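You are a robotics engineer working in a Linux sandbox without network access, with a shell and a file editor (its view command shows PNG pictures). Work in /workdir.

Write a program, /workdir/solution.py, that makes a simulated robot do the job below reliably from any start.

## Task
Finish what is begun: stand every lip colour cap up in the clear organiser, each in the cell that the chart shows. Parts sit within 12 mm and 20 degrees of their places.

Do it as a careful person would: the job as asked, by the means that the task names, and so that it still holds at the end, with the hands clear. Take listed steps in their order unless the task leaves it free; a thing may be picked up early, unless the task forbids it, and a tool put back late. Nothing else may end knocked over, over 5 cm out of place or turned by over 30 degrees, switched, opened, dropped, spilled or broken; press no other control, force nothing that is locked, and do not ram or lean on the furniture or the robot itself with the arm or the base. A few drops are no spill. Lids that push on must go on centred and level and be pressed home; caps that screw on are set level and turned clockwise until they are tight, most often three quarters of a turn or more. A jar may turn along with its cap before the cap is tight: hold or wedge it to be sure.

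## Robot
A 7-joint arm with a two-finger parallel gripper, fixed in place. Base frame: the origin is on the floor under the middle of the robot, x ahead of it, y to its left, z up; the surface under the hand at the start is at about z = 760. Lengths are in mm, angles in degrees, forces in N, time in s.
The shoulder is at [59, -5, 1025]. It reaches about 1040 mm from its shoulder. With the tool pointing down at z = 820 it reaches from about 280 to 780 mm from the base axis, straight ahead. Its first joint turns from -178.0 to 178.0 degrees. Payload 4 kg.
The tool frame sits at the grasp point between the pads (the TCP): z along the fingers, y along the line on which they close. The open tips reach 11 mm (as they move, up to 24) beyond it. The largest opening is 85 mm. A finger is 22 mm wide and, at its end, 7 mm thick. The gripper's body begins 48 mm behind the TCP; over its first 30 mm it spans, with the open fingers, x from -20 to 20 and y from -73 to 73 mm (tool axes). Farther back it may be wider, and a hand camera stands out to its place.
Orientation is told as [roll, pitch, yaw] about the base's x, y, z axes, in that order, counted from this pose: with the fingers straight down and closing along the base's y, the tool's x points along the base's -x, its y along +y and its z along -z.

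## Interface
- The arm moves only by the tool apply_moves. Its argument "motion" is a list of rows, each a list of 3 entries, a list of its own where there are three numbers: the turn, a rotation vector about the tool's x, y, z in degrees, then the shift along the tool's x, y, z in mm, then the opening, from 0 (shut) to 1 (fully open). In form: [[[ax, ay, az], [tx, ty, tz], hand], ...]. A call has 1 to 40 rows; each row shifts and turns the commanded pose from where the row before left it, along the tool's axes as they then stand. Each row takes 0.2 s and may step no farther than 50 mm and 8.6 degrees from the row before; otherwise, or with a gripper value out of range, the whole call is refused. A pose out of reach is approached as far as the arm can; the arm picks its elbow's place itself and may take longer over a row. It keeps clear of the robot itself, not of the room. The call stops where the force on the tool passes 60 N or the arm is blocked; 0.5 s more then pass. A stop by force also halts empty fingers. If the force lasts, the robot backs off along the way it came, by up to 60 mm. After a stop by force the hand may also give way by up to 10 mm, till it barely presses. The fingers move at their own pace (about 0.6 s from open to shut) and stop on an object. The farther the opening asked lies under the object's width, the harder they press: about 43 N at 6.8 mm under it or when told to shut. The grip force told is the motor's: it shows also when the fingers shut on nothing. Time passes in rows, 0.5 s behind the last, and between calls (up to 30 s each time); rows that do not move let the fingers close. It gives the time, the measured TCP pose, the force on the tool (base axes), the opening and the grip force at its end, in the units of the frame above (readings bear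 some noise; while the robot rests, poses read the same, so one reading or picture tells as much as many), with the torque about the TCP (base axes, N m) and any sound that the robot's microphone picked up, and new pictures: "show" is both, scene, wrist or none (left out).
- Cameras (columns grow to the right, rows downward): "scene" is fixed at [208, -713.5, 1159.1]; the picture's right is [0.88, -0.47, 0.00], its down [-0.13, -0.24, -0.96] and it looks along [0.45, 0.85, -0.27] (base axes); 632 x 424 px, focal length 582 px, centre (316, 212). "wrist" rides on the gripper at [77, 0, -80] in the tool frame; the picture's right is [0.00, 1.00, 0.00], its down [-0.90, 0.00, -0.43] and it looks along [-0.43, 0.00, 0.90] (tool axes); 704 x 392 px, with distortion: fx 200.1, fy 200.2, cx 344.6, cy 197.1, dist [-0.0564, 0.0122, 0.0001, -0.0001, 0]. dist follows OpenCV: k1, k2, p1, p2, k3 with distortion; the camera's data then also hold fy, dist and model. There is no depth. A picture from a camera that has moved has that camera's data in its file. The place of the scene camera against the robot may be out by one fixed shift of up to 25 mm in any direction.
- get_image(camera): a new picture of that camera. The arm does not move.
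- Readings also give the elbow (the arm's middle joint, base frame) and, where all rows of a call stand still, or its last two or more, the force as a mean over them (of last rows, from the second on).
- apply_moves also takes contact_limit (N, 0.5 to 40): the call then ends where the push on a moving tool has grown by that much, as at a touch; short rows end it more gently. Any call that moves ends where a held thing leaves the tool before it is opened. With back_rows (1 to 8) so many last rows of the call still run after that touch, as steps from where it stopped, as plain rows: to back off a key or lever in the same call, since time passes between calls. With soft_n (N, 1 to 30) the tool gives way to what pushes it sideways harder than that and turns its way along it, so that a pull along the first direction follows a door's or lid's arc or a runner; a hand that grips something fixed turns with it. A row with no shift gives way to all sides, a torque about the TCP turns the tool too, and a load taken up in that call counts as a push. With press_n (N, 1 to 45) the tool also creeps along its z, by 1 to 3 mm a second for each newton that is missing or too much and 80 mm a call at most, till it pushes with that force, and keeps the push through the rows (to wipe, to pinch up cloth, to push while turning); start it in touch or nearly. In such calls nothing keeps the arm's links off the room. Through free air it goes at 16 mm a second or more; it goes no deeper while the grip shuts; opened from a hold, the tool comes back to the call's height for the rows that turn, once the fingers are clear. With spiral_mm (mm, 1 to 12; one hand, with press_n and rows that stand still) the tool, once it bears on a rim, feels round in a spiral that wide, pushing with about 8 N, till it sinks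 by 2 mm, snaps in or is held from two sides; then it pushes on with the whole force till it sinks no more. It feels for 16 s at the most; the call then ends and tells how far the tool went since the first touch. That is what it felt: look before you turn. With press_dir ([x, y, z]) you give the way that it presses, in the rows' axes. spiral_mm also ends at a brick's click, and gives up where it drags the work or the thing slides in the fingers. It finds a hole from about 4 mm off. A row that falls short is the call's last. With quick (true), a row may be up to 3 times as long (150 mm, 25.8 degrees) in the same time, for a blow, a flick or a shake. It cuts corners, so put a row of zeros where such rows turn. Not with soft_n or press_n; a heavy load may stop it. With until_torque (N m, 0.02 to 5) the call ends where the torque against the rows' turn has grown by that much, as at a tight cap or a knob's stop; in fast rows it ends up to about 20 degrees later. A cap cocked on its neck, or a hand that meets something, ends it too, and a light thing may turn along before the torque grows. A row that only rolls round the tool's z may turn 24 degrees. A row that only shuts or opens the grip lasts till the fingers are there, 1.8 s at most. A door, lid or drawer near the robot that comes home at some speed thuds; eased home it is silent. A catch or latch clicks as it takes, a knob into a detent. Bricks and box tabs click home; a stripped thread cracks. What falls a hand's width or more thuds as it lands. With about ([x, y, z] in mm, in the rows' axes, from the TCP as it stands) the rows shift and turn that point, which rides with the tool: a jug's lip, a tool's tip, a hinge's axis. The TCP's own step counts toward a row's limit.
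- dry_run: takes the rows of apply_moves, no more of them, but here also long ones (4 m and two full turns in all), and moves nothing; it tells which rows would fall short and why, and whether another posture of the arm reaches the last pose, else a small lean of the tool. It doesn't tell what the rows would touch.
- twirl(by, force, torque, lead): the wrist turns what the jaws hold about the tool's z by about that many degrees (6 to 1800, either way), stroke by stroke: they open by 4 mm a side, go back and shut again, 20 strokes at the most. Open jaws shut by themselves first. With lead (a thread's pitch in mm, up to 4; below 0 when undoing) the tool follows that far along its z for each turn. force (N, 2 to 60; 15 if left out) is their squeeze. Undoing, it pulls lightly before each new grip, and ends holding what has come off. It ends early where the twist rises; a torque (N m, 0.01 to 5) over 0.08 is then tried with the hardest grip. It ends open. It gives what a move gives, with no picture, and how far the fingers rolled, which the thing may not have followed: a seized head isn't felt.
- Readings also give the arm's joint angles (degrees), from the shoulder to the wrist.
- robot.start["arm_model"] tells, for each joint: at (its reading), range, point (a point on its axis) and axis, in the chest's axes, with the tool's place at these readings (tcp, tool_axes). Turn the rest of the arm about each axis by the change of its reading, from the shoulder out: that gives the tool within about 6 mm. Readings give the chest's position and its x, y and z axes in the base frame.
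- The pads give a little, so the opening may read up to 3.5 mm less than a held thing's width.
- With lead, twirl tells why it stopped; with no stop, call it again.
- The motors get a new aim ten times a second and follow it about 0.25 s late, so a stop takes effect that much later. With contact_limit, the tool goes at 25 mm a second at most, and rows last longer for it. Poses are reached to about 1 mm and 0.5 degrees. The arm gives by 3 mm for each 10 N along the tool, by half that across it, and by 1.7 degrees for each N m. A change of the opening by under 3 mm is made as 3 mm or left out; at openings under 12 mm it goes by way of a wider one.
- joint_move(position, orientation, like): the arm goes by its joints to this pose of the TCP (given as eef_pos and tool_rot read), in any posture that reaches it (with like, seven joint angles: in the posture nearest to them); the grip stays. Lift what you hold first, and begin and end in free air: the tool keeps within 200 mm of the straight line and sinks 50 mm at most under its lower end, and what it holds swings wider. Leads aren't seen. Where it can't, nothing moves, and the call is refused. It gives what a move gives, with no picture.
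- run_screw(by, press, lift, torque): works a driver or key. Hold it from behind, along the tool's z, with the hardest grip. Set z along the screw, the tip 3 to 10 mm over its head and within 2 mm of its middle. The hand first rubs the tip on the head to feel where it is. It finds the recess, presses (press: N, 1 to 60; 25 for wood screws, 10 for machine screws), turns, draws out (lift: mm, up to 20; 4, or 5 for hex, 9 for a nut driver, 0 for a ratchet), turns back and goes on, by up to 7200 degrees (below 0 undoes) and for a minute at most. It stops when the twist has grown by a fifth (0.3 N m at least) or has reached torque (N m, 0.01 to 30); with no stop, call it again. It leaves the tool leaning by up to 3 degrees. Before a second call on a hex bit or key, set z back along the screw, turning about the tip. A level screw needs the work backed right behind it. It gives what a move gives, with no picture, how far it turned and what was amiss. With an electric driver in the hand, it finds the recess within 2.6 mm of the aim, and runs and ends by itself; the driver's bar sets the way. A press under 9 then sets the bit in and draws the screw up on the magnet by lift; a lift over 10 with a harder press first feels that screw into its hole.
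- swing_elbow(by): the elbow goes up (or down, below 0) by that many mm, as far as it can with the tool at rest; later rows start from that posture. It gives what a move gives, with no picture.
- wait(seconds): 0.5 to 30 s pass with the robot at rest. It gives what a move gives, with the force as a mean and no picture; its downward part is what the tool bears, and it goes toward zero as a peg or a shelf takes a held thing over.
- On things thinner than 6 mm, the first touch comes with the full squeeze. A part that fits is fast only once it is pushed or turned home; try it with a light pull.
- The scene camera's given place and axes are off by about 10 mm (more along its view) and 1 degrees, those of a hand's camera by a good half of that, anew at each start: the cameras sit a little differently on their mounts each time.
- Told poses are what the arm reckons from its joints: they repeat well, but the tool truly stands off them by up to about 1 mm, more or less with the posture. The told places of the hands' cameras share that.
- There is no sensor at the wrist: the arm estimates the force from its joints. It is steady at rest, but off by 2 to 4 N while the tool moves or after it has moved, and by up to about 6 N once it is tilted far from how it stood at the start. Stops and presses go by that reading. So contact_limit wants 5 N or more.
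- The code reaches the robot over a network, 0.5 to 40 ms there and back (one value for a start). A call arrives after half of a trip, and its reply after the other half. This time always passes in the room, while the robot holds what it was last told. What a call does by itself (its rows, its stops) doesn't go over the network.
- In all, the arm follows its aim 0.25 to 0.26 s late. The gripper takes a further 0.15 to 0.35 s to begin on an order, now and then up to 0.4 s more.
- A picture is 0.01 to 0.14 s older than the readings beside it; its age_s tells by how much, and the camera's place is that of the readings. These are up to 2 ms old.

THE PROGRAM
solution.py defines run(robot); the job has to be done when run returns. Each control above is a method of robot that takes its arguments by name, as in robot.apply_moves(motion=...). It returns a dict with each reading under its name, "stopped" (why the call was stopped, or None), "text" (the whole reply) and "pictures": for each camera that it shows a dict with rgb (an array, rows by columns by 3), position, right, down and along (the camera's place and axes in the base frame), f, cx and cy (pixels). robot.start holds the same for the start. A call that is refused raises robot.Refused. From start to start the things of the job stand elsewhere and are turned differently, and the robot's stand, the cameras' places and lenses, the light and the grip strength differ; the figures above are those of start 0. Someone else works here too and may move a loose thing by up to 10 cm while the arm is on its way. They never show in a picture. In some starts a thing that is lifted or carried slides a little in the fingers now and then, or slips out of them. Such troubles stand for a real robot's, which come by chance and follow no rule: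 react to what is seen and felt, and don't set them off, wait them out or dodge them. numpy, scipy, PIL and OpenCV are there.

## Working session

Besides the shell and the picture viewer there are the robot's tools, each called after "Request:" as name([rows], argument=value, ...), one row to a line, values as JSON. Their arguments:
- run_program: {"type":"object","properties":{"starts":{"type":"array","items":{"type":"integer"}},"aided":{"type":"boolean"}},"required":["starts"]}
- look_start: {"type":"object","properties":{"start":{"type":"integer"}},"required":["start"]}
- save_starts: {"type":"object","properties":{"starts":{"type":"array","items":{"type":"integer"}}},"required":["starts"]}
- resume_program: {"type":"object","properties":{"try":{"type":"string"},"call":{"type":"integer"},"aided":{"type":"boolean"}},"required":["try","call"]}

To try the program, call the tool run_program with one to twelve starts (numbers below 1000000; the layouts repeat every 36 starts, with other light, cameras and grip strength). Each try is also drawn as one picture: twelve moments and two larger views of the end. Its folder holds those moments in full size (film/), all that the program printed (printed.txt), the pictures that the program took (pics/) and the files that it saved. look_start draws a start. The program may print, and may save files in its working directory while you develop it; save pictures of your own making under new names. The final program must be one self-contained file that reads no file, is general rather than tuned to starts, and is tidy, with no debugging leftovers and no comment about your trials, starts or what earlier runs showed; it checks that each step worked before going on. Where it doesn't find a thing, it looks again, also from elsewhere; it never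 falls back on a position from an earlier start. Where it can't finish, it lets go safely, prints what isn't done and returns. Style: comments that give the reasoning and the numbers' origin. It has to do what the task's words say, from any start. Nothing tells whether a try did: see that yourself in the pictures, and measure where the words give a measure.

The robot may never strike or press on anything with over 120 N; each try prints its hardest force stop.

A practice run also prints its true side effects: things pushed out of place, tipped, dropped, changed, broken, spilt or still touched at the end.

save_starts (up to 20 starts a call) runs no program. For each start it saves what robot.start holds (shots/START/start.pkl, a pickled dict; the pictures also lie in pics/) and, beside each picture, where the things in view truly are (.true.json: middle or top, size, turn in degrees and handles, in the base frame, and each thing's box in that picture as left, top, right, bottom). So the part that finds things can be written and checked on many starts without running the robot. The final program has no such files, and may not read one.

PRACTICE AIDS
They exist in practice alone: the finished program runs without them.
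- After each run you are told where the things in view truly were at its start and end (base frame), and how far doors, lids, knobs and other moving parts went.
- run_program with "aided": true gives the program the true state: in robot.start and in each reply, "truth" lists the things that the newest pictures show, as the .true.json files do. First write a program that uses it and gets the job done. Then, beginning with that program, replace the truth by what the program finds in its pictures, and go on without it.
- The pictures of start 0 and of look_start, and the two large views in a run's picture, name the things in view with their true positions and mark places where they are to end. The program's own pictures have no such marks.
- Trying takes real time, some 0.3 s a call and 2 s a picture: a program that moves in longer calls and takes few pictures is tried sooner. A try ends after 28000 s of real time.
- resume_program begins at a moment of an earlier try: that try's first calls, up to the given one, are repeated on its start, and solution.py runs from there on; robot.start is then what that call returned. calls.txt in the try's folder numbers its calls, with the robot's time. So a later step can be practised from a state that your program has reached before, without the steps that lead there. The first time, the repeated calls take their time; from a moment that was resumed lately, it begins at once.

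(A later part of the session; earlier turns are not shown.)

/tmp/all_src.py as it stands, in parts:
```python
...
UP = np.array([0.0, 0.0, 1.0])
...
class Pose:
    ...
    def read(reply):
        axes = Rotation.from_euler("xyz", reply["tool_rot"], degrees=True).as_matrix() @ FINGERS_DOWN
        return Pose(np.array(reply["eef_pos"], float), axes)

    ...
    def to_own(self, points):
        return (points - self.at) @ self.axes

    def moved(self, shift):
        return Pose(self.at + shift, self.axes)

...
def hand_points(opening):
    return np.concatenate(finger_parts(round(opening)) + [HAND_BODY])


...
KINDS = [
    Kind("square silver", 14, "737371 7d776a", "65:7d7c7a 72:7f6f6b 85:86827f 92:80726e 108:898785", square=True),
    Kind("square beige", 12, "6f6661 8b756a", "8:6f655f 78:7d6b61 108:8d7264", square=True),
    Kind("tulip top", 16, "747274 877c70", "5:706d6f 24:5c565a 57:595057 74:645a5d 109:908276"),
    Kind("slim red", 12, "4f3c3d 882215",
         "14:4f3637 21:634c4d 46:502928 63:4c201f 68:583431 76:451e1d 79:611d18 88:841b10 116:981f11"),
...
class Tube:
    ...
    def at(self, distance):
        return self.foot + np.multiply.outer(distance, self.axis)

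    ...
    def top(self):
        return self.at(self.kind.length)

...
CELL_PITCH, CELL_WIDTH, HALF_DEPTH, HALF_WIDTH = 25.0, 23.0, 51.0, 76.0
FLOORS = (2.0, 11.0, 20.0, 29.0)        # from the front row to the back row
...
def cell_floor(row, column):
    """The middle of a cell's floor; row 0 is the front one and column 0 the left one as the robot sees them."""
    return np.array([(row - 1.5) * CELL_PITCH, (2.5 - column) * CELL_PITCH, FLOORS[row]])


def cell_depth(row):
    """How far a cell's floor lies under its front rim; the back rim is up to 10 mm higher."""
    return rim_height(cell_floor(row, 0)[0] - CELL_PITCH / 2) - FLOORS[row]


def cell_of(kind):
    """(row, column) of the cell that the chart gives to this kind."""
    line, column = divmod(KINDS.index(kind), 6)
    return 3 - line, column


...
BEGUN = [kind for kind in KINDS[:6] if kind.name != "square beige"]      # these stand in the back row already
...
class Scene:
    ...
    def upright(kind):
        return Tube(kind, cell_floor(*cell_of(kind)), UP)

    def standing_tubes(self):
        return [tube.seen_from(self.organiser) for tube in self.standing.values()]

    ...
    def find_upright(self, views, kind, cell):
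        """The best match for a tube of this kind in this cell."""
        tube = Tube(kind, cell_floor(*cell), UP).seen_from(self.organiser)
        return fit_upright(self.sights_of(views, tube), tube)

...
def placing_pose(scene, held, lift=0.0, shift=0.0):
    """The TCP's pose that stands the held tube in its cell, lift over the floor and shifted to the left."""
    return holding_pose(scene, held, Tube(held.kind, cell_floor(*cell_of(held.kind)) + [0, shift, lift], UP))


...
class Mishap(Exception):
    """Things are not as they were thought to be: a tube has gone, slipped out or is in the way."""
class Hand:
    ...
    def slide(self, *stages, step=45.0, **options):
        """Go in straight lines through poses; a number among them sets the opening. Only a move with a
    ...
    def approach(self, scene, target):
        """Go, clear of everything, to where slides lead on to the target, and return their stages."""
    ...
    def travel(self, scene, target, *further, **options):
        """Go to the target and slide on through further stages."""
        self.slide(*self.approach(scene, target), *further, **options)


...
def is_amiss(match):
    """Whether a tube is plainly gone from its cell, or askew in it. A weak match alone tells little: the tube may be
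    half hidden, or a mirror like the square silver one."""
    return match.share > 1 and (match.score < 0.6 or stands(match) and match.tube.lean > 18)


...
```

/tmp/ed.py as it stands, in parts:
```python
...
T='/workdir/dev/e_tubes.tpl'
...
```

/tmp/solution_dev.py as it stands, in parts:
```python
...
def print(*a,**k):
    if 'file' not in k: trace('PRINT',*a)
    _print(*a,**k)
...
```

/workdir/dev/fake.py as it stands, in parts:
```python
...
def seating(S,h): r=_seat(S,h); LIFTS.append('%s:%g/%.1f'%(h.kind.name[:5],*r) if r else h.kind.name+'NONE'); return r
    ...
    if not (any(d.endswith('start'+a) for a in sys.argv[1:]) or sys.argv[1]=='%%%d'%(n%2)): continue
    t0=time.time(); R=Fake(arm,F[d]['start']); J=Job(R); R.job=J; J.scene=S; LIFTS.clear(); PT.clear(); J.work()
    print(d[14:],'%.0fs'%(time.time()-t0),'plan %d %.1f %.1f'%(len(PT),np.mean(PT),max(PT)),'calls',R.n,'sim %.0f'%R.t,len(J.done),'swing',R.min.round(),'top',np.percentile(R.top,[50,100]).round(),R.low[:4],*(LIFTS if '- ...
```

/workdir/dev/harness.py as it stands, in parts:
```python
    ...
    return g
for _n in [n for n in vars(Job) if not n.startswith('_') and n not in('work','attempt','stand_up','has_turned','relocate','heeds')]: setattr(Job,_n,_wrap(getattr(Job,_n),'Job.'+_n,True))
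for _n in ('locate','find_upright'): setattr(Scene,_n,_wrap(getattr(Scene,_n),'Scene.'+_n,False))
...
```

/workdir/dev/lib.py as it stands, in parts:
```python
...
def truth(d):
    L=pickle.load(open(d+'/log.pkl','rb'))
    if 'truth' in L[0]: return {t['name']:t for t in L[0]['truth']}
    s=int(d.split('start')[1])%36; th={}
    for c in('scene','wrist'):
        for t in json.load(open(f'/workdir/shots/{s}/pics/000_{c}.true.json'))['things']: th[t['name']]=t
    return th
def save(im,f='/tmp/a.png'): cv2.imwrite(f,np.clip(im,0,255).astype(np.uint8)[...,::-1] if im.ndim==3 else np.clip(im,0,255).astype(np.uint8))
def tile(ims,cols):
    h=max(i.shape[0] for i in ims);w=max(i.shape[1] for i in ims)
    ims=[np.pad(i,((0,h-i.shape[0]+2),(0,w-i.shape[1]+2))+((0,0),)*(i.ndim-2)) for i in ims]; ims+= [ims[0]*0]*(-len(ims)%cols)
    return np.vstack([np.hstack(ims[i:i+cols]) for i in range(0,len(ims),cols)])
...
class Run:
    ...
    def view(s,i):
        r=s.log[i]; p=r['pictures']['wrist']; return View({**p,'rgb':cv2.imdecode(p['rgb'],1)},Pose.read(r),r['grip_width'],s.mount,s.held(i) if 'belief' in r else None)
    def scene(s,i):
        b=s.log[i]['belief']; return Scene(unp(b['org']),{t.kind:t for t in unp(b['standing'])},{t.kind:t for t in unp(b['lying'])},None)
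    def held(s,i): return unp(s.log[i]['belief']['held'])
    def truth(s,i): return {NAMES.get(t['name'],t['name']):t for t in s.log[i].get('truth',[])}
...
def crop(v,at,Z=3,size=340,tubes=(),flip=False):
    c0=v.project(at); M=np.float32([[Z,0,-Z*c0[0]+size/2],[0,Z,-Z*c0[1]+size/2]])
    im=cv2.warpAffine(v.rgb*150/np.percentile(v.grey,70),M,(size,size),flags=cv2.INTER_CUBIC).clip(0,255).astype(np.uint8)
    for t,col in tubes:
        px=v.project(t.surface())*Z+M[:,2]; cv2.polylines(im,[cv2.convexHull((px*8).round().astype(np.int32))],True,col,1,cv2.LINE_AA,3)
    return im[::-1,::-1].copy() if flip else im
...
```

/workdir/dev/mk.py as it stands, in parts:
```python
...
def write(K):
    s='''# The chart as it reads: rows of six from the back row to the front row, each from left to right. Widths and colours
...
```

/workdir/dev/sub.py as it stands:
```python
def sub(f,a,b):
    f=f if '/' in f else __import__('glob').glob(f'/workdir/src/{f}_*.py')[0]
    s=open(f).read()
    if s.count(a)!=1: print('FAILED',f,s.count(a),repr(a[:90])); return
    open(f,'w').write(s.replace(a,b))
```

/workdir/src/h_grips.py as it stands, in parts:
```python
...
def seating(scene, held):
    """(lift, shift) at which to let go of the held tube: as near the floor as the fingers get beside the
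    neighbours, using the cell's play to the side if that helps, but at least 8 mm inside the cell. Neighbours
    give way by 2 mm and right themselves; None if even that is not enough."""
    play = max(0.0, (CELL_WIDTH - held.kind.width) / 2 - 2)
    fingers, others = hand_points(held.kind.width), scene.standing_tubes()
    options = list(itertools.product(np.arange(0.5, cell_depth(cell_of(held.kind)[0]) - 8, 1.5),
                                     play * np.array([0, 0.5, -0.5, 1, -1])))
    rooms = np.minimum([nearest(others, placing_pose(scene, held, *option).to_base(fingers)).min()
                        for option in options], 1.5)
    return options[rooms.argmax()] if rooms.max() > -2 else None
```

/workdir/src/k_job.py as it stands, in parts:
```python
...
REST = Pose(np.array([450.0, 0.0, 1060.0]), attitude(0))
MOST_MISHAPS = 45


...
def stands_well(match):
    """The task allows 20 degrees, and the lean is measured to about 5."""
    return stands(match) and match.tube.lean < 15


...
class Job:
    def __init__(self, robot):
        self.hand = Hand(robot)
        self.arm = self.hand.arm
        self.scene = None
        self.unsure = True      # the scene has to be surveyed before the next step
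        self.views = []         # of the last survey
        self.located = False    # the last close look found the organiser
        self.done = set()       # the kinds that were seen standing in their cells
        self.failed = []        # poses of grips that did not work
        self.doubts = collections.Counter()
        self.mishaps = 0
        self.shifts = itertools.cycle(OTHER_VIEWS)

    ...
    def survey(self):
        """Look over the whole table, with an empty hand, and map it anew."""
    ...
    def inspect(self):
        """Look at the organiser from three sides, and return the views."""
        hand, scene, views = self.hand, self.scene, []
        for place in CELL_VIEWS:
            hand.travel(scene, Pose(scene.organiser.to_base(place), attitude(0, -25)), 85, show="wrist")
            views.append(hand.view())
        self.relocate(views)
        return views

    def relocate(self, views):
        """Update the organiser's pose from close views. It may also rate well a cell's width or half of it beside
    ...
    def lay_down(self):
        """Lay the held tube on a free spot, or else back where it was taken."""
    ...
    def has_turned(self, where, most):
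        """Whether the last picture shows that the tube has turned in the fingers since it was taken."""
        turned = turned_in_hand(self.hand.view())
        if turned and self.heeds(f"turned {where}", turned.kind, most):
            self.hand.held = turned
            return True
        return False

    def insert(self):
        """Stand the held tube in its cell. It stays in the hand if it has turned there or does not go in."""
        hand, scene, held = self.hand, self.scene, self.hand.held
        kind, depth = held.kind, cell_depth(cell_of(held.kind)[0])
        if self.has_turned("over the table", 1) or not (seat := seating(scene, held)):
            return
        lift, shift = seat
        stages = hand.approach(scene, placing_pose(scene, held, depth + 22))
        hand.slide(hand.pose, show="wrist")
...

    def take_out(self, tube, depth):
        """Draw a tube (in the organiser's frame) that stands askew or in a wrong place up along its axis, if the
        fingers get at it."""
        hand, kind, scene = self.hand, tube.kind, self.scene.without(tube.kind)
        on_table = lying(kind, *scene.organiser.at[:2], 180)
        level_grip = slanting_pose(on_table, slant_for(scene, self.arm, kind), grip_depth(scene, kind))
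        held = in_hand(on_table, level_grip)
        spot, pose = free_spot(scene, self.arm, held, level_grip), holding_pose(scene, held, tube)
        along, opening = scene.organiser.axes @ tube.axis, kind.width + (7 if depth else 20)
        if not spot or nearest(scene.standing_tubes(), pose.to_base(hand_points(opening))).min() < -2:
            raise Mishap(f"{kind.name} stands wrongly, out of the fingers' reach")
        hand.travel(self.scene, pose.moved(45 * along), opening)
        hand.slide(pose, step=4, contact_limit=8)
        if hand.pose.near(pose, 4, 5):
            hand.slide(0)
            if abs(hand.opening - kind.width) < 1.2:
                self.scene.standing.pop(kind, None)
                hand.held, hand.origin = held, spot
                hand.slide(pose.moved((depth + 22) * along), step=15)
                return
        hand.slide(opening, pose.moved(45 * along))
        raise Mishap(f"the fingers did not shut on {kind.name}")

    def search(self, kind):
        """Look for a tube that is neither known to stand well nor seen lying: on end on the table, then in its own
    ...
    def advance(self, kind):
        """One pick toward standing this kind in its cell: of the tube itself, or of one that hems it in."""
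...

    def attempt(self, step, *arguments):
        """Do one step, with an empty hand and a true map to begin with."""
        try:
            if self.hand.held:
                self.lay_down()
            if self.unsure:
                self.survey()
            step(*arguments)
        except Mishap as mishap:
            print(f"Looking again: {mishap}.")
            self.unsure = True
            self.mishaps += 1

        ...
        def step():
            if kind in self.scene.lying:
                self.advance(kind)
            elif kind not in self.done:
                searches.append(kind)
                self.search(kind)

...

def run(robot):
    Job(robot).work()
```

```bash
cd /workdir; grep -E "^   #(6[3-9]|7[0-6]) " runs/024_start169/trace.txt | cut -c1-210; cat > /tmp/t.py <<'E'
exec(open('/workdir/dev/lib.py').read())
R=Run('024_start169')
for i in (64,65,66,67):
    print(i,{n[:8]:(t['centre'],t['tilt']) for n,t in R.truth(i).items() if t['tilt']<60})
S=R.scene(65); print([(t.kind.name,t.foot.round(1),t.top.round(1)) for t in S.standing_tubes() if math.dist(t.foot[:2],(689,-3))<40])
ims=[crop(R.view(i),np.array([689,-3,830.]),Z=2.5,size=480) for i in (64,65,67)]
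save(tile(ims,3))
E
python /tmp/t.py
```

```text
   #63 joint w289 c1619 [545.7, -3.3, 882.5] [0.0, -28.1, 5.4] F [2.0, 1.7, 2.3] g 18.2 44.8 J [  -2   22    1  123  -34    8 -139]   
   #64 apply w292 c1620 [545.8, -2.9, 882.5] [-0.1, -28.2, 5.0] F [2.2, 1.6, 1.7] g 18.2 45.0 J [  -1   22    2  123  -34    8 -140] PIC  
   #65 apply w295 c1622 [675.8, -3.6, 882.3] [0.0, -28.1, 5.4] F [-0.9, 1.6, -0.4] g 18.2 44.9 J [   4   35   10   98  -26   21 -150] PIC  
   #66 apply w298 c1623 [675.4, -3.8, 880.2] [-0.1, -28.3, 5.0] F [1.7, 1.5, 3.6] g 18.2 45.7 J [   4   35   10   99  -27   20 -150]  STOP stopped in row 4: the force on the tool changed by as much as was asked
   #67 apply w302 c1624 [675.4, -4.0, 882.1] [-0.1, -28.3, 5.0] F [1.7, 2.6, 1.3] g 18.2 44.9 J [   4   35   10   99  -27   20 -150] PIC  
   #68 apply w306 c1625 [677.2, -3.4, 880.8] [-0.2, -28.5, 5.1] F [-0.4, 1.5, 2.0] g 18.2 45.1 J [   4   35   10   99  -27   20 -150]  STOP stopped in row 5: the force on the tool changed by as much as was aske
   #69 apply w310 c1626 [677.9, -4.1, 881.5] [0.0, -27.8, 5.0] F [2.1, 0.2, 1.1] g 18.2 44.7 J [   5   35   11   98  -27   22 -150] PIC  
   #70 apply w315 c1628 [674.1, -3.2, 879.5] [0.3, -28.2, 5.1] F [0.7, 2.7, 1.4] g 18.2 44.6 J [   4   35    9   99  -27   20 -149]  STOP stopped in row 6: the force on the tool changed by as much as was asked;
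   #71 apply w318 c1629 [673.4, -4.9, 882.1] [0.2, -28.2, 5.1] F [2.9, 1.5, -0.8] g 18.2 45.0 J [   4   35   10   99  -27   21 -149] PIC  
   #72 apply w322 c1630 [675.7, -2.8, 880.0] [-0.1, -28.3, 4.7] F [1.2, 0.7, 0.7] g 18.2 44.5 J [   5   35   11   99  -27   20 -150]  STOP stopped in row 5: the force on the tool changed by as much as was asked
   #73 apply w326 c1631 [674.5, -1.9, 881.6] [-0.1, -28.3, 5.2] F [2.0, 1.4, 0.5] g 18.2 45.1 J [   5   35   10   99  -27   20 -149] PIC  
   #74 apply w330 c1633 [676.2, -4.5, 880.6] [-0.1, -28.3, 5.2] F [1.8, 2.8, 1.0] g 18.2 44.6 J [   4   35   10   99  -28   21 -149]  STOP stopped in row 4: the force on the tool changed by as much as was asked
   #75 apply w334 c1634 [675.9, -4.7, 882.2] [-0.1, -28.3, 5.2] F [2.3, 2.7, 1.0] g 18.2 44.7 J [   5   35   10   99  -28   21 -149] PIC  
   #76 apply w345 c1638 [546.1, -3.9, 907.0] [-0.1, -28.2, 5.2] F [0.6, 2.0, -0.1] g 18.2 44.5 J [   3   19    8  121  -30   13 -144]   
64 {'clear li': ([725.0, 12.0, 791.0], 0), 'black li': ([680.0, 72.0, 776.0], 0), 'pale pin': ([682.0, 48.0, 786.0], 0), 'peach, l': ([558.0, -2.0, 834.0], 0), 'cream, c': ([706.0, 74.0, 796.0], 0), 'red, sil': ([709.0, 51.0, 803.0], 0), 'all purp': ([712.0, 24.0, 808.0], 0), 'coral an': ([716.0, -2.0, 807.0], 13), 'flowers ': ([708.0, -25.0, 803.0], 23), 'red stri': ([716.0, -50.0, 790.0], 4), 'slim whi': ([731.0, 76.0, 813.0], 0), 'long, al': ([733.0, 52.0, 823.0], 0), 'short, b': ([735.0, 26.0, 806.0], 0)}
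65 {'clear li': ([725.0, 12.0, 791.0], 0), 'black li': ([680.0, 72.0, 776.0], 0), 'pale pin': ([682.0, 48.0, 786.0], 0), 'peach, l': ([689.0, -3.0, 834.0], 0), 'cream, c': ([706.0, 74.0, 796.0], 0), 'red, sil': ([709.0, 51.0, 803.0], 0), 'all purp': ([712.0, 24.0, 808.0], 0), 'coral an': ([716.0, -2.0, 807.0], 13), 'flowers ': ([708.0, -25.0, 803.0], 23), 'red stri': ([716.0, -50.0, 790.0], 4), 'slim whi': ([731.0, 76.0, 813.0], 0), 'long, al': ([733.0, 52.0, 823.0], 0), 'short, b': ([735.0, 26.0, 806.0], 0)}
66 {'clear li': ([725.0, 12.0, 791.0], 0), 'black li': ([680.0, 72.0, 776.0], 0), 'pale pin': ([682.0, 48.0, 786.0], 0), 'peach, l': ([688.0, -3.0, 832.0], 0), 'cream, c': ([706.0, 74.0, 796.0], 0), 'red, sil': ([709.0, 51.0, 803.0], 0), 'all purp': ([712.0, 24.0, 808.0], 0), 'coral an': ([716.0, -2.0, 807.0], 13), 'flowers ': ([708.0, -25.0, 803.0], 24), 'red stri': ([716.0, -50.0, 790.0], 4), 'slim whi': ([731.0, 76.0, 813.0], 0), 'long, al': ([733.0, 52.0, 823.0], 0), 'short, b': ([735.0, 26.0, 806.0], 0)}
67 {'clear li': ([725.0, 12.0, 791.0], 0), 'black li': ([680.0, 72.0, 776.0], 0), 'pale pin': ([682.0, 48.0, 786.0], 0), 'peach, l': ([688.0, -3.0, 834.0], 0), 'cream, c': ([706.0, 74.0, 796.0], 0), 'red, sil': ([709.0, 51.0, 803.0], 0), 'all purp': ([712.0, 24.0, 808.0], 0), 'coral an': ([716.0, -2.0, 807.0], 13), 'flowers ': ([708.0, -25.0, 803.0], 23), 'red stri': ([716.0, -50.0, 790.0], 4), 'slim whi': ([731.0, 76.0, 813.0], 0), 'long, al': ([733.0, 52.0, 823.0], 0), 'short, b': ([735.0, 26.0, 806.0], 0)}
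[('all purple', array([711.2,  24.2, 771. ]), array([711.2,  24.2, 872. ])), ('coral and pink', array([713.4,  -0.7, 771. ]), array([713.4,  -0.7, 860.5])), ('flowers on the cap', array([715.7, -25.6, 771. ]), array([715.7, -25.6, 865. ]))]
```

View /workdir/runs/024_start169/film.png

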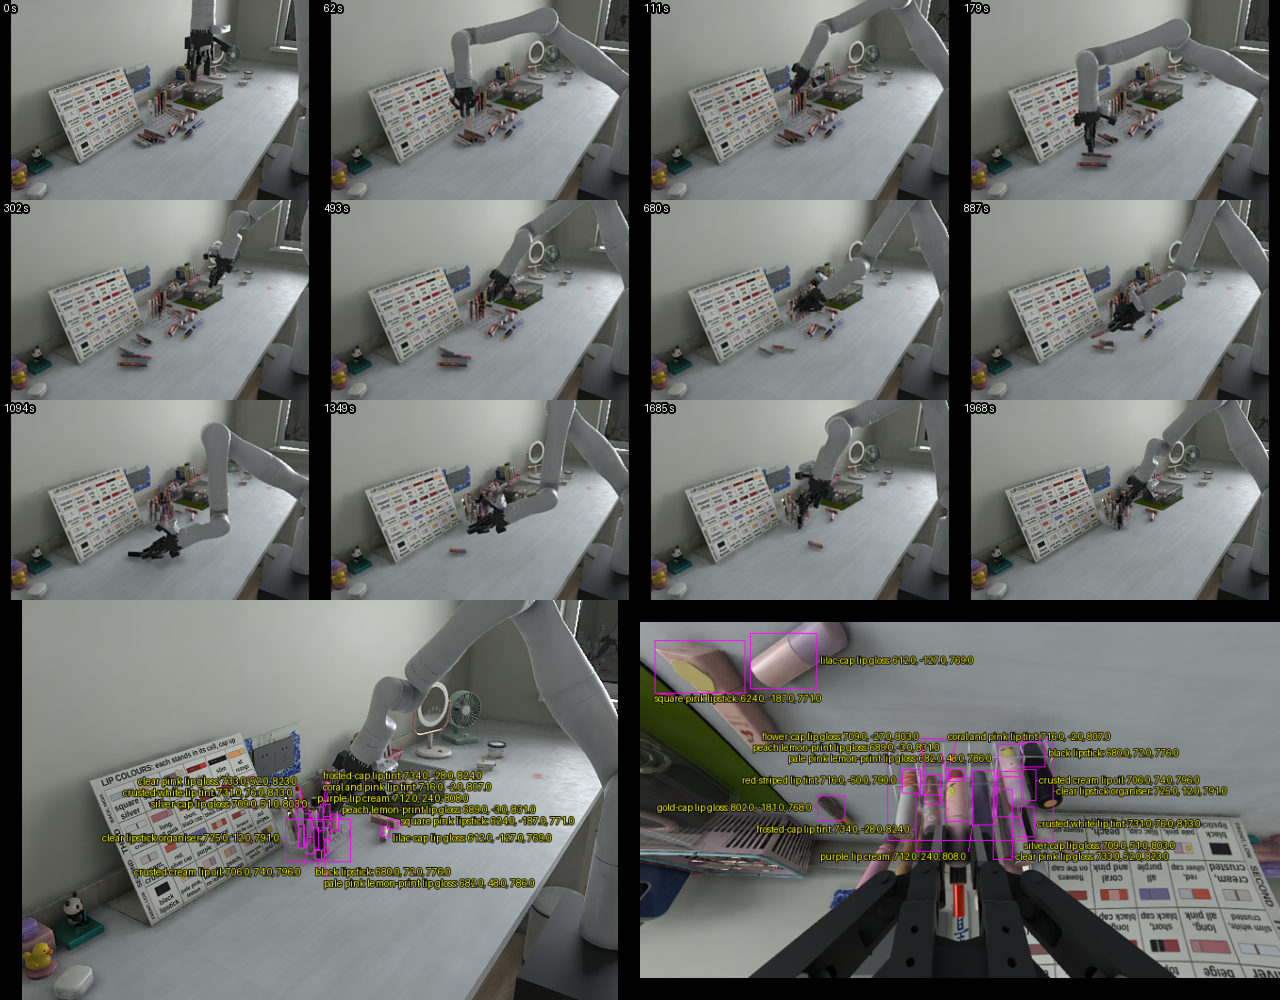

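```bash
cd /workdir; cat > /tmp/t.py <<'E'
exec(open('/workdir/dev/lib.py').read())
R=Run('024_start169'); i=[e[0] for e in R.ev if e[1]=='Job.inspect'][0]; idx=[p for p in R.pics if p<=i][-3:]; V=[R.view(j) for j in idx]; S=R.scene(i+2); T=R.truth(i)
ts=[]
for k in S.standing:
    m=S.find_upright(V,k,cell_of(k)); print(k.name,cell_of(k),'lean %.0f'%m.tube.lean,np.round([m.score,m.colour,m.outline,m.share],2),m.tube.axis,T.get(k.name,{}).get('tilt'),is_amiss(m)); 
    if k.name[:4] in('flow','cora'): ts.append((m.tube,(0,255,0)))
save(tile([crop(v,np.array([715,-3,830.]),Z=3,size=480,tubes=ts,flip=True) for v in V],3))
for d in sorted(glob.glob('/workdir/runs/02[01]_*')):
    try: R=Run(d)
    except Exception: continue
    mx={}; 
    for i in range(len(R.log)):
        S=R.log[i].get('belief'); 
        if not S: continue
        st={t[1] for t in S['standing']}
        for n,t in R.truth(i).items():
            if n in st and 5<t['tilt']<60: mx.setdefault(n,[]).append((i,t['tilt']))
    if mx: print(d[-12:],len(R.log),{n[:8]:(v[0],max(x[1] for x in v),v[-1],len(v)) for n,v in mx.items()})
E
python /tmp/t.py
```

```text
square silver (3, 0) lean 10 [1.11 0.77 0.95 0.3 ] [-0.14  0.1   0.98] None False
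square beige (3, 1) lean 9 [1.18 0.82 1.01 0.64] [0.16 0.02 0.99] None False
tulip top (3, 2) lean 4 [1.18 0.82 1.05 1.13] [ 0.06 -0.02  1.  ] None False
slim red (3, 3) lean 15 [1.03 0.34 1.98 1.21] [0.26 0.03 0.97] None False
slim black (3, 4) lean 19 [0.75 0.04 2.02 0.36] [0.2  0.25 0.95] None False
all orange (3, 5) lean 25 [0.79 0.15 1.84 0.03] [-0.28  0.32  0.91] None False
slim white, crusted (2, 0) lean 2 [1.1  0.71 1.12 1.06] [0.   0.03 1.  ] 0 False
long, all pink (2, 1) lean 1 [1.24 0.78 1.32 0.61] [ 0.   -0.02  1.  ] 0 False
short, black cap (2, 2) lean 10 [0.85 0.39 1.31 0.12] [-0.07 -0.17  0.98] 0 False
long, black cap (2, 3) lean 3 [1.08 0.51 1.63 0.91] [0.06 0.   1.  ] None False
dark red, grey cap (2, 4) lean 11 [1.39 0.88 1.45 0.53] [-0.18 -0.07  0.98] None False
mauve, pink cap (2, 5) lean 19 [1.33 0.81 1.5  0.85] [-0.31 -0.13  0.94] None False
cream, crusted (1, 0) lean 2 [1.28 0.85 1.24 1.  ] [0.   0.03 1.  ] 0 False
red, silver cap (1, 1) lean 2 [1.16 0.71 1.28 1.53] [-0.03 -0.01  1.  ] 0 False
all purple (1, 2) lean 1 [1.28 0.78 1.44 2.81] [0.   0.02 1.  ] 0 False
coral and pink (1, 3) lean 10 [0.99 0.55 1.26 3.13] [0.17 0.02 0.99] 13 False
flowers on the cap (1, 4) lean 23 [0.87 0.5  1.05 3.13] [-0.39  0.06  0.92] 23 True
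red stripes (1, 5) lean 6 [0.87 0.58 0.85 3.15] [-0.08  0.06  1.  ] 4 False
black lipstick (0, 0) lean 0 [1.14 0.62 1.47 3.17] [ 0.   -0.01  1.  ] 0 False
pale pink, lemon (0, 1) lean 1 [1.05 0.68 1.05 3.18] [-0.02  0.01  1.  ] 0 False
020_start111 551 {'coral an': ((372, 10), 10, (550, 10), 179)}
021_start159 630 {'coral an': ((407, 13), 19, (629, 19), 223)}
021_start165 629 {'coral an': ((466, 16), 16, (628, 16), 163)}
021_start169 1085 {'coral an': ((473, 13), 14, (1084, 14), 612), 'flowers ': ((473, 23), 30, (1084, 27), 612)}
```

View /tmp/a.png

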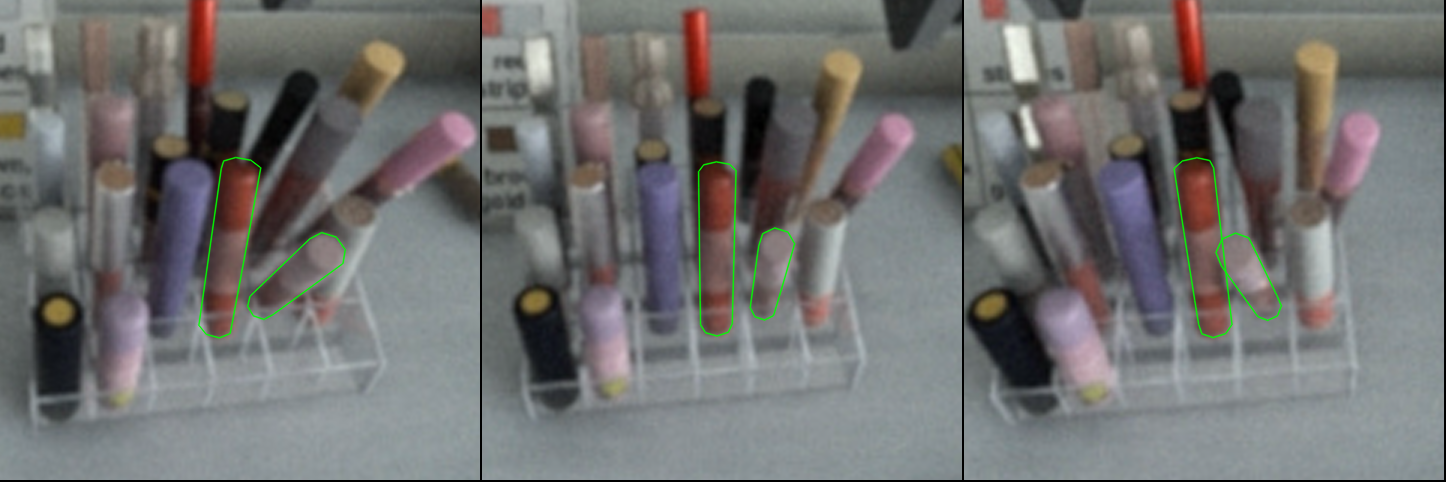

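```bash
cd /workdir; cat > /tmp/t.py <<'E'
exec(open('/workdir/dev/lib.py').read())
for d,c in (('020_start111',372),('021_start159',407),('021_start165',466)):
    R=Run(d); print(d); last=None
    for i in range(c-6,len(R.log)):
        t=R.truth(i).get('coral and pink'); 
        if t and (i<c+3 or t['tilt']!=last):
            r=R.log[i]; O=R.scene(i).organiser; h=R.held(i)
            print(i,O.to_own(np.array(t['centre']))-cell_floor(1,3),t['tilt'],r['belief']['ctx'][-1],h and h.kind.name,O.to_own(np.array(r['eef_pos']))-cell_floor(1,3),r['grip_width'],r['wrist_force'],(r['stopped'] or '')[:30]); last=t['tilt']
    print([(i,n,r) for i,n,a,r in R.ev if c-12<i<c+3 and n=='seating'])
for k in KINDS: print(cell_of(k),k.name,k.width,k.length,FLOORS[cell_of(k)[0]]+k.length)
E
python /tmp/t.py
```

```text
020_start111
366 [-0.15  1.21 36.  ] 0 Job.take all purple [-117.23  -61.07   55.8 ] 16.8 [0.0, -1.2, -1.1] 
367 [-0.15  1.21 36.  ] 0 Job.insert all purple [-117.42  -61.48   80.3 ] 16.8 [1.4, -0.3, -1.4] 
368 [-0.15  1.21 36.  ] 0 Job.insert all purple [-137.59  -14.98  121.6 ] 16.8 [-0.9, -2.0, -1.9] 
369 [-0.15  1.21 36.  ] 0 Job.insert all purple [-42.7   25.88 274.  ] 16.8 [0.0, -0.7, 0.4] 
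370 [-0.15  1.21 36.  ] 0 Job.insert all purple [-13.18  24.48 154.6 ] 16.8 [0.2, 2.0, 1.1] 
371 [ 0.24  1.06 36.  ] 0 Job.insert all purple [-11.73  25.33 107.3 ] 16.8 [0.3, -0.5, 3.6] 
372 [ 3.3  -3.91 36.  ] 10 Job.insert None [-11.92  24.83 141.  ] 20.3 [0.4, -0.4, -0.5] 
373 [ 3.3  -3.91 36.  ] 10 Job.aim None [-142.27   28.6   140.  ] 20.3 [2.4, -0.9, 0.9] 
374 [ 3.3  -3.91 36.  ] 10 Job.aim None [-105.38   48.    105.5 ] 20.3 [1.5, -0.8, 0.1] 
[(366, 'seating', [np.float64(0.5), np.float64(0.5)])]
021_start159
401 [ 0.53 -1.66 36.  ] 0 Job.take flowers on the cap [-128.85  135.     55.2 ] 13.5 [-0.3, 1.9, -1.7] 
402 [ 0.53 -1.66 36.  ] 0 Job.insert flowers on the cap [-128.45  135.11   80.3 ] 13.5 [-1.0, 2.3, -0.6] 
403 [ 0.53 -1.66 36.  ] 0 Job.insert flowers on the cap [-114.6   65.5  119.9] 13.5 [-2.0, 2.3, -1.2] 
404 [ 0.53 -1.66 36.  ] 0 Job.insert flowers on the cap [-15.96 -24.83 270.3 ] 13.5 [-2.9, 1.1, -1.8] 
405 [ 0.53 -1.66 36.  ] 0 Job.insert flowers on the cap [-15.26 -25.01 150.  ] 13.5 [-0.8, -0.3, -0.7] 
406 [ 0.81 -1.62 36.  ] 0 Job.insert flowers on the cap [-14.61 -24.74 103.2 ] 13.5 [-1.0, 2.3, -0.3] 
407 [ 0.69  4.38 36.  ] 13 Job.insert None [-14.31 -24.84 138.9 ] 17.2 [-2.3, 1.3, -0.1] 
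408 [ 0.69  4.38 36.  ] 13 Job.aim None [-84.74 -29.19 139.1 ] 17.2 [-0.2, -0.7, -0.9] 
409 [ 0.69  4.38 36.  ] 13 Job.aim None [-75.01   8.52 106.  ] 17.2 [-0.7, 1.7, -0.6] 
421 [ 2.71  3.42 35.  ] 18 Job.insert all purple [-12.87  26.4  154.5 ] 16.8 [-0.4, -1.8, -1.3] 
422 [ 2.97  3.48 35.  ] 19 Job.insert all purple [-13.82  24.7  107.1 ] 16.8 [-2.7, -0.2, -0.2] 
439 [ 2.58  3.31 35.  ] 18 Job.insert None [-13.52  51.06 150.1 ] 18.8 [-1.5, -0.3, -3.5] 
494 [ 2.55  3.58 35.  ] 19 Job.insert black lipstick [-36.34  74.74  85.4 ] 20.1 [1.2, 1.0, -0.5] 
[(401, 'seating', [np.float64(2.0), np.float64(0.0)])]
021_start165
460 [ 0.79  2.99 36.  ] 0 Job.take all purple [-192.29   -5.65   55.8 ] 16.8 [-1.2, -1.6, -0.5] 
461 [ 0.79  2.99 36.  ] 0 Job.insert all purple [-192.28   -5.35   81.  ] 16.8 [-2.1, -1.6, -0.3] 
462 [ 0.79  2.99 36.  ] 0 Job.insert all purple [-152.16   22.95  124.  ] 16.8 [-0.3, -0.9, -0.2] 
463 [ 0.79  2.99 36.  ] 0 Job.insert all purple [-12.47  24.73 314.  ] 16.8 [-0.3, -0.1, -0.2] 
464 [ 0.79  2.99 36.  ] 0 Job.insert all purple [-12.48  24.13 154.3 ] 16.8 [0.1, 0.8, 0.3] 
465 [-0.37  3.11 36.  ] 0 Job.insert all purple [-11.97  25.23 107.3 ] 16.8 [-0.4, 0.9, 2.7] 
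466 [ 2.44 -3.97 35.  ] 16 Job.insert None [-13.26  25.77 140.6 ] 20.5 [0.2, 0.3, 0.1] 
467 [ 2.44 -3.97 35.  ] 16 Job.aim None [-82.77  30.05 140.2 ] 20.5 [1.2, -0.9, -0.6] 
468 [ 2.44 -3.97 35.  ] 16 Job.aim None [-71.75  67.37 101.6 ] 20.5 [0.4, -1.4, 0.0] 
[(460, 'seating', [np.float64(0.5), np.float64(0.5)])]
(3, 0) square silver 14 108.0 137.0
(3, 1) square beige 12 108.0 137.0
(3, 2) tulip top 16 109.0 138.0
(3, 3) slim red 12 116.0 145.0
(3, 4) slim black 12 116.0 145.0
(3, 5) all orange 16 117.0 146.0
(2, 0) slim white, crusted 12.5 102.5 122.5
(2, 1) long, all pink 16 108.0 128.0
(2, 2) short, black cap 16 86.0 106.0
(2, 3) long, black cap 16 101.0 121.0
(2, 4) dark red, grey cap 17 115.0 135.0
(2, 5) mauve, pink cap 14 122.5 142.5
(1, 0) cream, crusted 16 83.0 94.0
(1, 1) red, silver cap 15 102.0 113.0
(1, 2) all purple 17 101.0 112.0
(1, 3) coral and pink 16 89.5 100.5
(1, 4) flowers on the cap 13.5 94.0 105.0
(1, 5) red stripes 18 80.0 91.0
(0, 0) black lipstick 20 70.5 72.5
(0, 1) pale pink, lemon 18 69.0 71.0
(0, 2) lilac cap, no lemon 18 74.0 76.0
(0, 3) peach, lemon 18 73.0 75.0
(0, 4) square pink lipstick 20 77.0 79.0
(0, 5) brown, gold cap 16.5 79.0 81.0
```

```bash
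cd /workdir; cat > /tmp/t.py <<'E'
exec(open('/workdir/dev/lib.py').read())
D=collections.defaultdict(list); M=collections.defaultdict(list)
for d in sorted(glob.glob('/workdir/runs/02[01]_*')):
    try: R=Run(d)
    except Exception: continue
    seat=None
    for i,n,a,r in R.ev:
        if n=='seating': seat=(a[1].kind,r)
        if n=='Scene.find_upright' and R.log[i]['belief']['ctx'][-1]=='Job.insert':
            k,s=seat; t=R.truth(i).get(k.name); O=R.scene(i).organiser
            off=O.to_own(np.array(t['centre']))[:2]-cell_floor(*cell_of(k))[:2] if t else None
            own=O.to_own(r[0].middle)[:2]-cell_floor(*cell_of(k))[:2]
            D[k.name].append('%g/%.0f:%s'%(s[0],s[1],t['tilt'] if t else '(%.0f)'%r[0].lean))
            if t: M[k.name].append([*off,*(own-off)])
for k in KINDS:
    if k.name in D: print(k.name[:14].ljust(14),' '.join(D[k.name])); print(' '*20,'true off rms',np.sqrt(np.mean(np.square(M[k.name]),0)) if M[k.name] else '', np.mean(M[k.name],0) if M[k.name] else '')
E
python /tmp/t.py
```

```text
square beige   9.5/0:(0) 9.5/0:(0) 9.5/0:(0) 11/0:(0) 9.5/0:(0) 9.5/0:(0) 9.5/0:(0) 9.5/0:(0) 9.5/0:(0) 9.5/0:(1) 9.5/0:(0) 9.5/0:(0) 9.5/0:(0) 11/0:(0) 9.5/0:(1) 11/0:(0) 9.5/0:(1) 9.5/0:(1) 9.5/0:(1) 11/0:(0) 9.5/0:(0) 9.5/0:(0)
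                     true off rms  
slim white, cr 0.5/0:0 0.5/0:0 0.5/0:0 0.5/0:0 0.5/0:0 0.5/0:0 0.5/0:0 0.5/0:0 0.5/0:0 0.5/0:0 0.5/0:0 0.5/0:0 0.5/0:0 0.5/0:0 0.5/0:0 0.5/0:0 0.5/0:0 0.5/0:0 0.5/0:0 0.5/0:0 0.5/0:0 0.5/0:0
                     true off rms [1.07 0.68 1.55 0.58] [ 0.18 -0.23 -1.14  0.04]
long, all pink 2/-1:0 0.5/-2:0 2/-2:0 2/-2:0 2/-1:0 2/-2:0 2/-1:0 2/-1:0 2/-1:0 2/-2:0 2/-1:0 2/-2:0 2/-2:0 2/-2:0 2/-2:0 2/-2:0 2/-1:0 2/-1:0 2/-2:0 2/-2:0 2/-2:0 2/-1:0
                     true off rms [1.17 1.5  2.64 1.22] [-0.02  0.07  2.29 -0.12]
short, black c 0.5/0:0 0.5/0:0 0.5/0:0 0.5/0:0 0.5/0:0 0.5/0:0 0.5/0:0 0.5/0:0 0.5/0:0 0.5/0:0 0.5/0:0 0.5/0:0 0.5/0:0 0.5/0:0 0.5/0:0 0.5/0:0 0.5/0:0 0.5/0:0 0.5/0:0 0.5/0:0 0.5/0:0 0.5/0:0
                     true off rms [0.88 0.86 1.56 1.49] [ 0.41  0.38  1.41 -0.37]
long, black ca 0.5/0:(2) 0.5/0:(3) 0.5/0:(2) 0.5/0:0 0.5/0:(2) 0.5/0:(3) 0.5/0:(2) 0.5/0:(2) 0.5/0:(3) 0.5/0:(2) 0.5/0:(4) 0.5/0:(2) 0.5/0:(2) 0.5/0:(3) 0.5/0:(2) 0.5/0:(2) 0.5/0:(3) 0.5/0:(2) 0.5/0:(3) 0.5/0:(2) 0.5/0:(3) 0.5/0:(3)
                     true off rms [0.87 0.61 1.12 0.55] [ 0.87  0.61  1.12 -0.55]
dark red, grey 0.5/-0:(4) 0.5/-0:(0) 0.5/-0:(0) 0.5/-0:(1) 0.5/-0:(3) 0.5/-0:(3) 0.5/-0:(1) 0.5/-0:(0) 0.5/-0:(1) 0.5/-0:(1) 0.5/-0:(4) 0.5/-0:(0) 0.5/-0:(2) 0.5/-0:(1) 0.5/-0:(1) 0.5/-0:(6) 0.5/-0:(1) 0.5/-0:(1) 0.5/-0:(1) 0.5/-0:(1) 0.5/-0:(7) 0.5/-0:(1)
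                     true off rms  
mauve, pink ca 0.5/-2:(2) 0.5/-2:(1) 0.5/-2:(2) 0.5/-2:(1) 0.5/-2:(2) 0.5/-2:(2) 0.5/-2:(1) 0.5/-2:(1) 0.5/-2:(0) 0.5/-2:(0) 0.5/-2:(0) 0.5/-2:(1) 0.5/-2:(0) 0.5/-2:(0) 0.5/-2:(1) 0.5/-2:(2) 0.5/-2:(1) 0.5/-2:(1) 0.5/-2:(3) 0.5/-2:(1) 0.5/-2:(2) 0.5/-2:(1) 0.5/-2:(1)
                     true off rms  
cream, crusted 0.5/0:0 0.5/0:0 0.5/0:0 0.5/0:0 0.5/0:0 0.5/0:0 0.5/0:0 0.5/0:0 0.5/0:0 0.5/0:0 0.5/0:0 0.5/0:0 0.5/0:0 0.5/0:0 0.5/0:0 0.5/0:0 0.5/0:0 0.5/0:0 0.5/0:0 0.5/0:0 0.5/0:0 0.5/0:0
                     true off rms [0.7  0.6  1.15 0.58] [-0.12 -0.06 -0.95 -0.04]
red, silver ca 9.5/1:0 9.5/1:0 9.5/1:0 9.5/1:0 9.5/1:0 9.5/1:0 9.5/1:0 9.5/1:0 9.5/1:0 9.5/1:0 8/1:0 9.5/1:0 9.5/1:0 9.5/1:0 8/2:0 9.5/1:0 9.5/1:0 8/2:0 9.5/1:0 9.5/1:0 9.5/1:0 9.5/1:0
                     true off rms [0.86 2.67 1.63 2.59] [-0.07  2.34  1.48  2.46]
all purple     0.5/0:0 0.5/0:0 0.5/0:0 0.5/0:0 0.5/0:0 0.5/0:0 0.5/0:0 0.5/0:0 0.5/0:0 0.5/0:0 0.5/0:0 0.5/0:0 0.5/0:0 0.5/0:0 0.5/0:0 0.5/0:0 0.5/0:0 0.5/0:0 0.5/0:0 0.5/0:0 0.5/0:0 0.5/0:0
                     true off rms [0.73 1.15 1.75 0.65] [-0.02  0.4   1.49  0.1 ]
coral and pink 0.5/0:0 0.5/0:0 0.5/0:0 0.5/0:0 0.5/0:0 0.5/0:0 0.5/0:0 0.5/0:0 0.5/0:0 0.5/0:0 0.5/0:0 0.5/0:0 0.5/0:0 0.5/0:0 0.5/0:0 0.5/0:0 0.5/0:0 0.5/0:0 0.5/0:0 0.5/0:0 0.5/0:0 0.5/0:0
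                     true off rms [0.9  1.06 1.02 0.62] [-0.22 -0.05  0.43 -0.14]
flowers on the 0.5/-1:0 0.5/-1:0 0.5/0:0 0.5/-1:0 0.5/-1:0 0.5/-1:0 0.5/-1:0 0.5/0:0 0.5/-1:0 0.5/-1:0 0.5/-1:0 0.5/-1:0 2/0:0 0.5/-1:0 0.5/-1:0 2/0:0 2/-1:0 0.5/-1:0 0.5/-1:0 2/-1:0 0.5/-1:0 0.5/-1:0
                     true off rms [1.05 1.53 1.2  0.71] [ 0.18 -0.83  0.75  0.32]
red stripes    0.5/0:0 0.5/0:0 0.5/0:0 18.5/0:0 0.5/0:0 0.5/0:0 0.5/0:0 0.5/0:0 0.5/0:0 0.5/0:0 0.5/0:0 0.5/0:0 0.5/0:0 0.5/0:0 0.5/0:0 0.5/0:0 0.5/0:0 0.5/0:0 0.5/0:0 0.5/0:0 0.5/0:0
                     true off rms [0.91 0.68 2.9  0.49] [-0.3   0.15 -1.17 -0.15]
black lipstick 15.5/0:0 17/0:0 17/0:0 15.5/0:0 15.5/0:0 17/0:0 17/0:0 17/0:0 15.5/0:0 17/0:0 15.5/0:0 17/0:0 17/0:0 17/0:0 17/0:0 17/0:0 17/0:0 17/0:0 17/0:0 17/0:0 17/0:0 17/0:0
                     true off rms [0.92 0.94 1.52 0.63] [ 0.03 -0.19  1.13  0.03]
pale pink, lem 0.5/0:0 0.5/0:0 0.5/0:0 0.5/0:0 0.5/0:0 0.5/0:0 0.5/0:0 0.5/0:0 0.5/0:0 0.5/0:0 0.5/0:0 0.5/0:0 0.5/0:0 0.5/0:0 0.5/0:0 0.5/0:0 0.5/0:0 0.5/0:0 0.5/0:0 0.5/0:0 0.5/0:0 0.5/0:0
                     true off rms [1.07 0.89 1.01 0.61] [ 0.26 -0.1   0.35 -0.02]
lilac cap, no  17/0:0 15.5/0:0 15.5/0:0 14/0:0 15.5/0:0 14/0:0 14/0:0 15.5/0:0 15.5/0:0 15.5/0:0 15.5/0:0 15.5/0:0 15.5/0:0 15.5/0:0 15.5/0:0 15.5/0:0 15.5/0:0 15.5/0:0 15.5/0:0 15.5/0:0 15.5/0:0 15.5/0:0
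                     true off rms [0.9  0.97 1.34 0.7 ] [0.13 0.05 1.03 0.23]
peach, lemon   0.5/0:0 0.5/0:0 0.5/0:0 0.5/0:0 0.5/0:0 0.5/0:0 0.5/0:0 0.5/0:0 0.5/0:0 0.5/0:0 0.5/0:0 0.5/0:0 0.5/0:0 0.5/0:0 0.5/0:0 0.5/0:0 0.5/0:0 0.5/0:0 0.5/0:0 0.5/0:0 0.5/0:0
                     true off rms [0.6  0.7  1.46 0.67] [ 0.09 -0.13  1.32 -0.03]
square pink li 12.5/0:0 14/0:0 14/0:0 14/0:0 14/0:0 14/0:0 14/0:0 15.5/0:0 14/0:0 14/0:0 14/0:0 14/0:0 12.5/0:0 14/0:0 14/0:0 14/0:0 12.5/0:0 14/0:0 12.5/0:0 14/0:0 14/0:0 14/0:0
                     true off rms [0.98 1.33 1.22 0.89] [-0.43 -0.2   0.94 -0.31]
brown, gold ca 15.5/-1:0 17/0:0 17/0:0 15.5/0:0 15.5/0:0 17/0:0 17/0:0 17/0:0 17/0:0 17/0:0 15.5/-1:0 17/0:0 17/0:0 17/0:0 17/0:0 17/0:0 17/0:0 17/0:0 17/0:0 17/-1:0 14/-1:0 15.5/-1:0
                     true off rms [0.83 0.92 2.85 0.68] [ 0.16 -0.07  2.79  0.22]
```

```bash
cd /workdir; cat > /tmp/ed.py <<'E'
exec(open('/workdir/dev/sub.py').read())
sub('h','''    """(lift, shift) at which to let go of the held tube: as near the floor as the fingers get beside the
    neighbours, using the cell's play to the side if that helps, but at least 8 mm inside the cell. Neighbours
    give way by 2 mm and right themselves; None if even that is not enough."""
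    play = max(0.0, (CELL_WIDTH - held.kind.width) / 2 - 2)
    fingers, others = hand_points(held.kind.width), scene.standing_tubes()
''','''    """(lift, shift) at which to let go of the held tube: as near the floor as the fingers get beside the
    neighbours, using the cell's play to the side if that helps, but at least 8 mm inside the cell. A tube that
    sinks the rest by itself stays upright, while one that an opening finger taps may not; so each finger is given
    2 mm to open and 2.5 mm for a neighbour that is off centre. None if the shut fingers would push one by 2 mm."""
    play = max(0.0, (CELL_WIDTH - held.kind.width) / 2 - 2)
    fingers, others = hand_points(held.kind.width + 9), scene.standing_tubes()
''')
sub('h','''rooms.max() > -2 else None''','''rooms.max() > -6.5 else None''')
s=open('/workdir/src/k_job.py').read()
a=s.index('    def attempt(self, step'); b=s.index('def run(robot)')
s=s[:a]+'''    def next_kind(self):
        """Back rows first, so that the hand leans over empty cells; short before long, so that it clears neighbours."""
        kinds = [kind for kind in KINDS if kind not in self.done and self.effort[kind] < MOST_EFFORT]
        return min(kinds, key=lambda kind: (-cell_of(kind)[0], kind.length), default=None)

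    def next_step(self):
        if not (kind := self.next_kind()):
            return
        if kind in self.scene.lying:
            self.effort[kind] += 1
            self.advance(kind)
            return
        self.effort[kind] += SETBACK
        try:
            self.search(kind)
        except Mishap:
            if self.effort[kind] >= MOST_EFFORT:        # it may be in its cell unseen: keep clear of that
                self.scene.standing.setdefault(kind, Scene.upright(kind))
            raise

    def attempt(self, step):
        """Do one step, with an empty hand and a true map to begin with."""
        try:
            if self.hand.held:
                self.lay_down()
            if self.unsure:
                self.survey()
            step()
        except Mishap as mishap:
            print(f"Looking again: {mishap}.")
            self.unsure = True
            self.mishaps += 1

    def work(self):
        for _ in range(2):      # a tube that had to be left may be free once the others are done
            self.effort.clear()
            while self.next_kind() and self.mishaps < MOST_MISHAPS:
                self.attempt(self.next_step)
            self.attempt(self.inspect)
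            if len(self.done) == len(KINDS):
                break
        self.unsure = not self.scene
        self.attempt(lambda: self.hand.travel(self.scene, REST))
        left = [kind.name for kind in KINDS if kind not in self.done]
        print("Not seen standing in its cell: " + "; ".join(left) if left else "All lip colours stand in their cells.")


'''+s[b:]
open('/workdir/src/k_job.py','w').write(s)
sub('k','''        """Look at the organiser from three sides, and return the views."""''','''        """Look at the organiser from three sides, for work on one tube may have knocked others. Returns the views."""''')
sub('k','''        self.relocate(views)
        return views
''','''        self.relocate(views)
        self.done -= {kind for kind in self.done if is_amiss(scene.find_upright(views, kind, cell_of(kind)))}
        return views
''')
sub('k','''MOST_MISHAPS = 45
''','''# When to give up. A tube usually takes two picks; a search or a cell that does not take it counts as a setback.
MOST_EFFORT, SETBACK, MOST_MISHAPS = 20, 5, 45
''')
sub('k','''        self.mishaps = 0
''','''        self.effort = collections.Counter()
        self.mishaps = 0
''')
sub('k','''        self.located = False    # the last close look found the organiser
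''','''        self.located = False    # the last close look found the organiser in order
''')
s=open('/workdir/src/k_job.py').read()
a=s.index('    def insert(self):'); b=s.index('    def take_out(')
s=s[:a]+'''    def blocked(self, kind):
        self.effort[kind] += SETBACK
        self.located = False
        return Mishap(f"something is in the way of {kind.name} at its cell")

    def insert(self):
        """Stand the held tube in its cell. It stays in the hand if it has turned there or does not go in."""
        hand, scene, held = self.hand, self.scene, self.hand.held
        kind, depth = held.kind, cell_depth(cell_of(held.kind)[0])
        if self.has_turned("over the table", 1):
            return
        if not (seat := seating(scene, held)):
            raise self.blocked(kind)
        lift, shift = seat
        stages = hand.approach(scene, placing_pose(scene, held, depth + 22))
        hand.slide(hand.pose, show="wrist")
        if self.has_turned("on its way", 3):
            return
        hand.slide(*stages, show="wrist")
        self.relocate([hand.view()])
        try:
            for nudge in ((0, 0), (1.5, 0), (-1.5, 0), (0, 1.5), (0, -1.5)):
                pose = placing_pose(scene, held, 0, shift).moved(scene.organiser.axes[:, :2] @ nudge)
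                hand.slide(pose.moved((depth + 15) * UP), pose.moved(lift * UP), step=3, contact_limit=6)
                if hand.pose.at[2] - pose.at[2] < depth - 6:        # past the lowest rim
                    hand.held = None
                    break
                hand.slide(pose.moved((depth + 22) * UP), show="wrist")
                if self.has_turned("over its cell", 2):
                    return
            else:
                raise self.blocked(kind)
        finally:
            if not hand.held:       # also if it has slipped out, so close over the cell
                scene.standing[kind] = Tube(kind, cell_floor(*cell_of(kind)) + [0, shift, 0], UP)
        hand.slide(kind.width + 3.5, hand.pose.moved(35 * UP), show="wrist")
        match = scene.find_upright([hand.view()], kind, cell_of(kind))
        if stands_well(match) or match.share < 0.5:     # behind a filled row, having felt it go in has to do
            self.done.add(kind)

'''+s[b:]
open('/workdir/src/k_job.py','w').write(s)
E
python /tmp/ed.py; sed -i "s/not in('work','attempt','stand_up',/not in('work','attempt','next_kind','next_step','blocked',/" dev/harness.py; python - <<'E'
s=open('/workdir/dev/fake.py').read()
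s=s.replace("J.scene=S;","J.scene=S; J.done.update(BEGUN);")
open('/workdir/dev/fake.py','w').write(s)
E
(OMP_NUM_THREADS=1 python dev/fake.py 13 -v > /tmp/f0.txt 2>&1 & OMP_NUM_THREADS=1 python dev/fake.py 47 -v > /tmp/f1.txt 2>&1; wait); cat /tmp/f0.txt /tmp/f1.txt
```

```text
All lip colours stand in their cells.
010_start13 69s plan 76 0.6 4.1 calls 575 sim 1066 24 swing [13.  9. 50.] top [124. 288.] [('slide', array([30., -9., 47.])), ('reach', array([ 566.,  -57., 1004.]))] squar:20/0.0 short:0.5/0.0 long,:8/0.0 slim :0.5/0.0 long,:12.5/-0.8 dark :8/0.0 mauve:11/-1.2 red s:0.5/0.0 cream:0.5/0.0 coral:0.5/0.0 flowe:8/-2.8 all p:8/0.0 red, :18.5/0.0 pale :0.5/0.0 black:17/0.0 peach:0.5/0.0 lilac:17/0.0 squar:14/0.0 brown:15.5/0.0
All lip colours stand in their cells.
011_start47 71s plan 72 0.6 3.4 calls 555 sim 1068 24 swing [25. 13. 49.] top [104. 252.] [] squar:20/0.0 short:0.5/0.0 long,:8/0.0 slim :0.5/0.0 long,:12.5/-0.8 dark :8/0.0 mauve:11/-1.2 red s:0.5/0.0 cream:0.5/0.0 coral:0.5/0.0 flowe:8/-2.8 all p:8/0.0 red, :18.5/0.0 pale :0.5/0.0 black:17/0.0 peach:0.5/0.0 lilac:17/0.0 squar:14/0.0 brown:17/0.0
```

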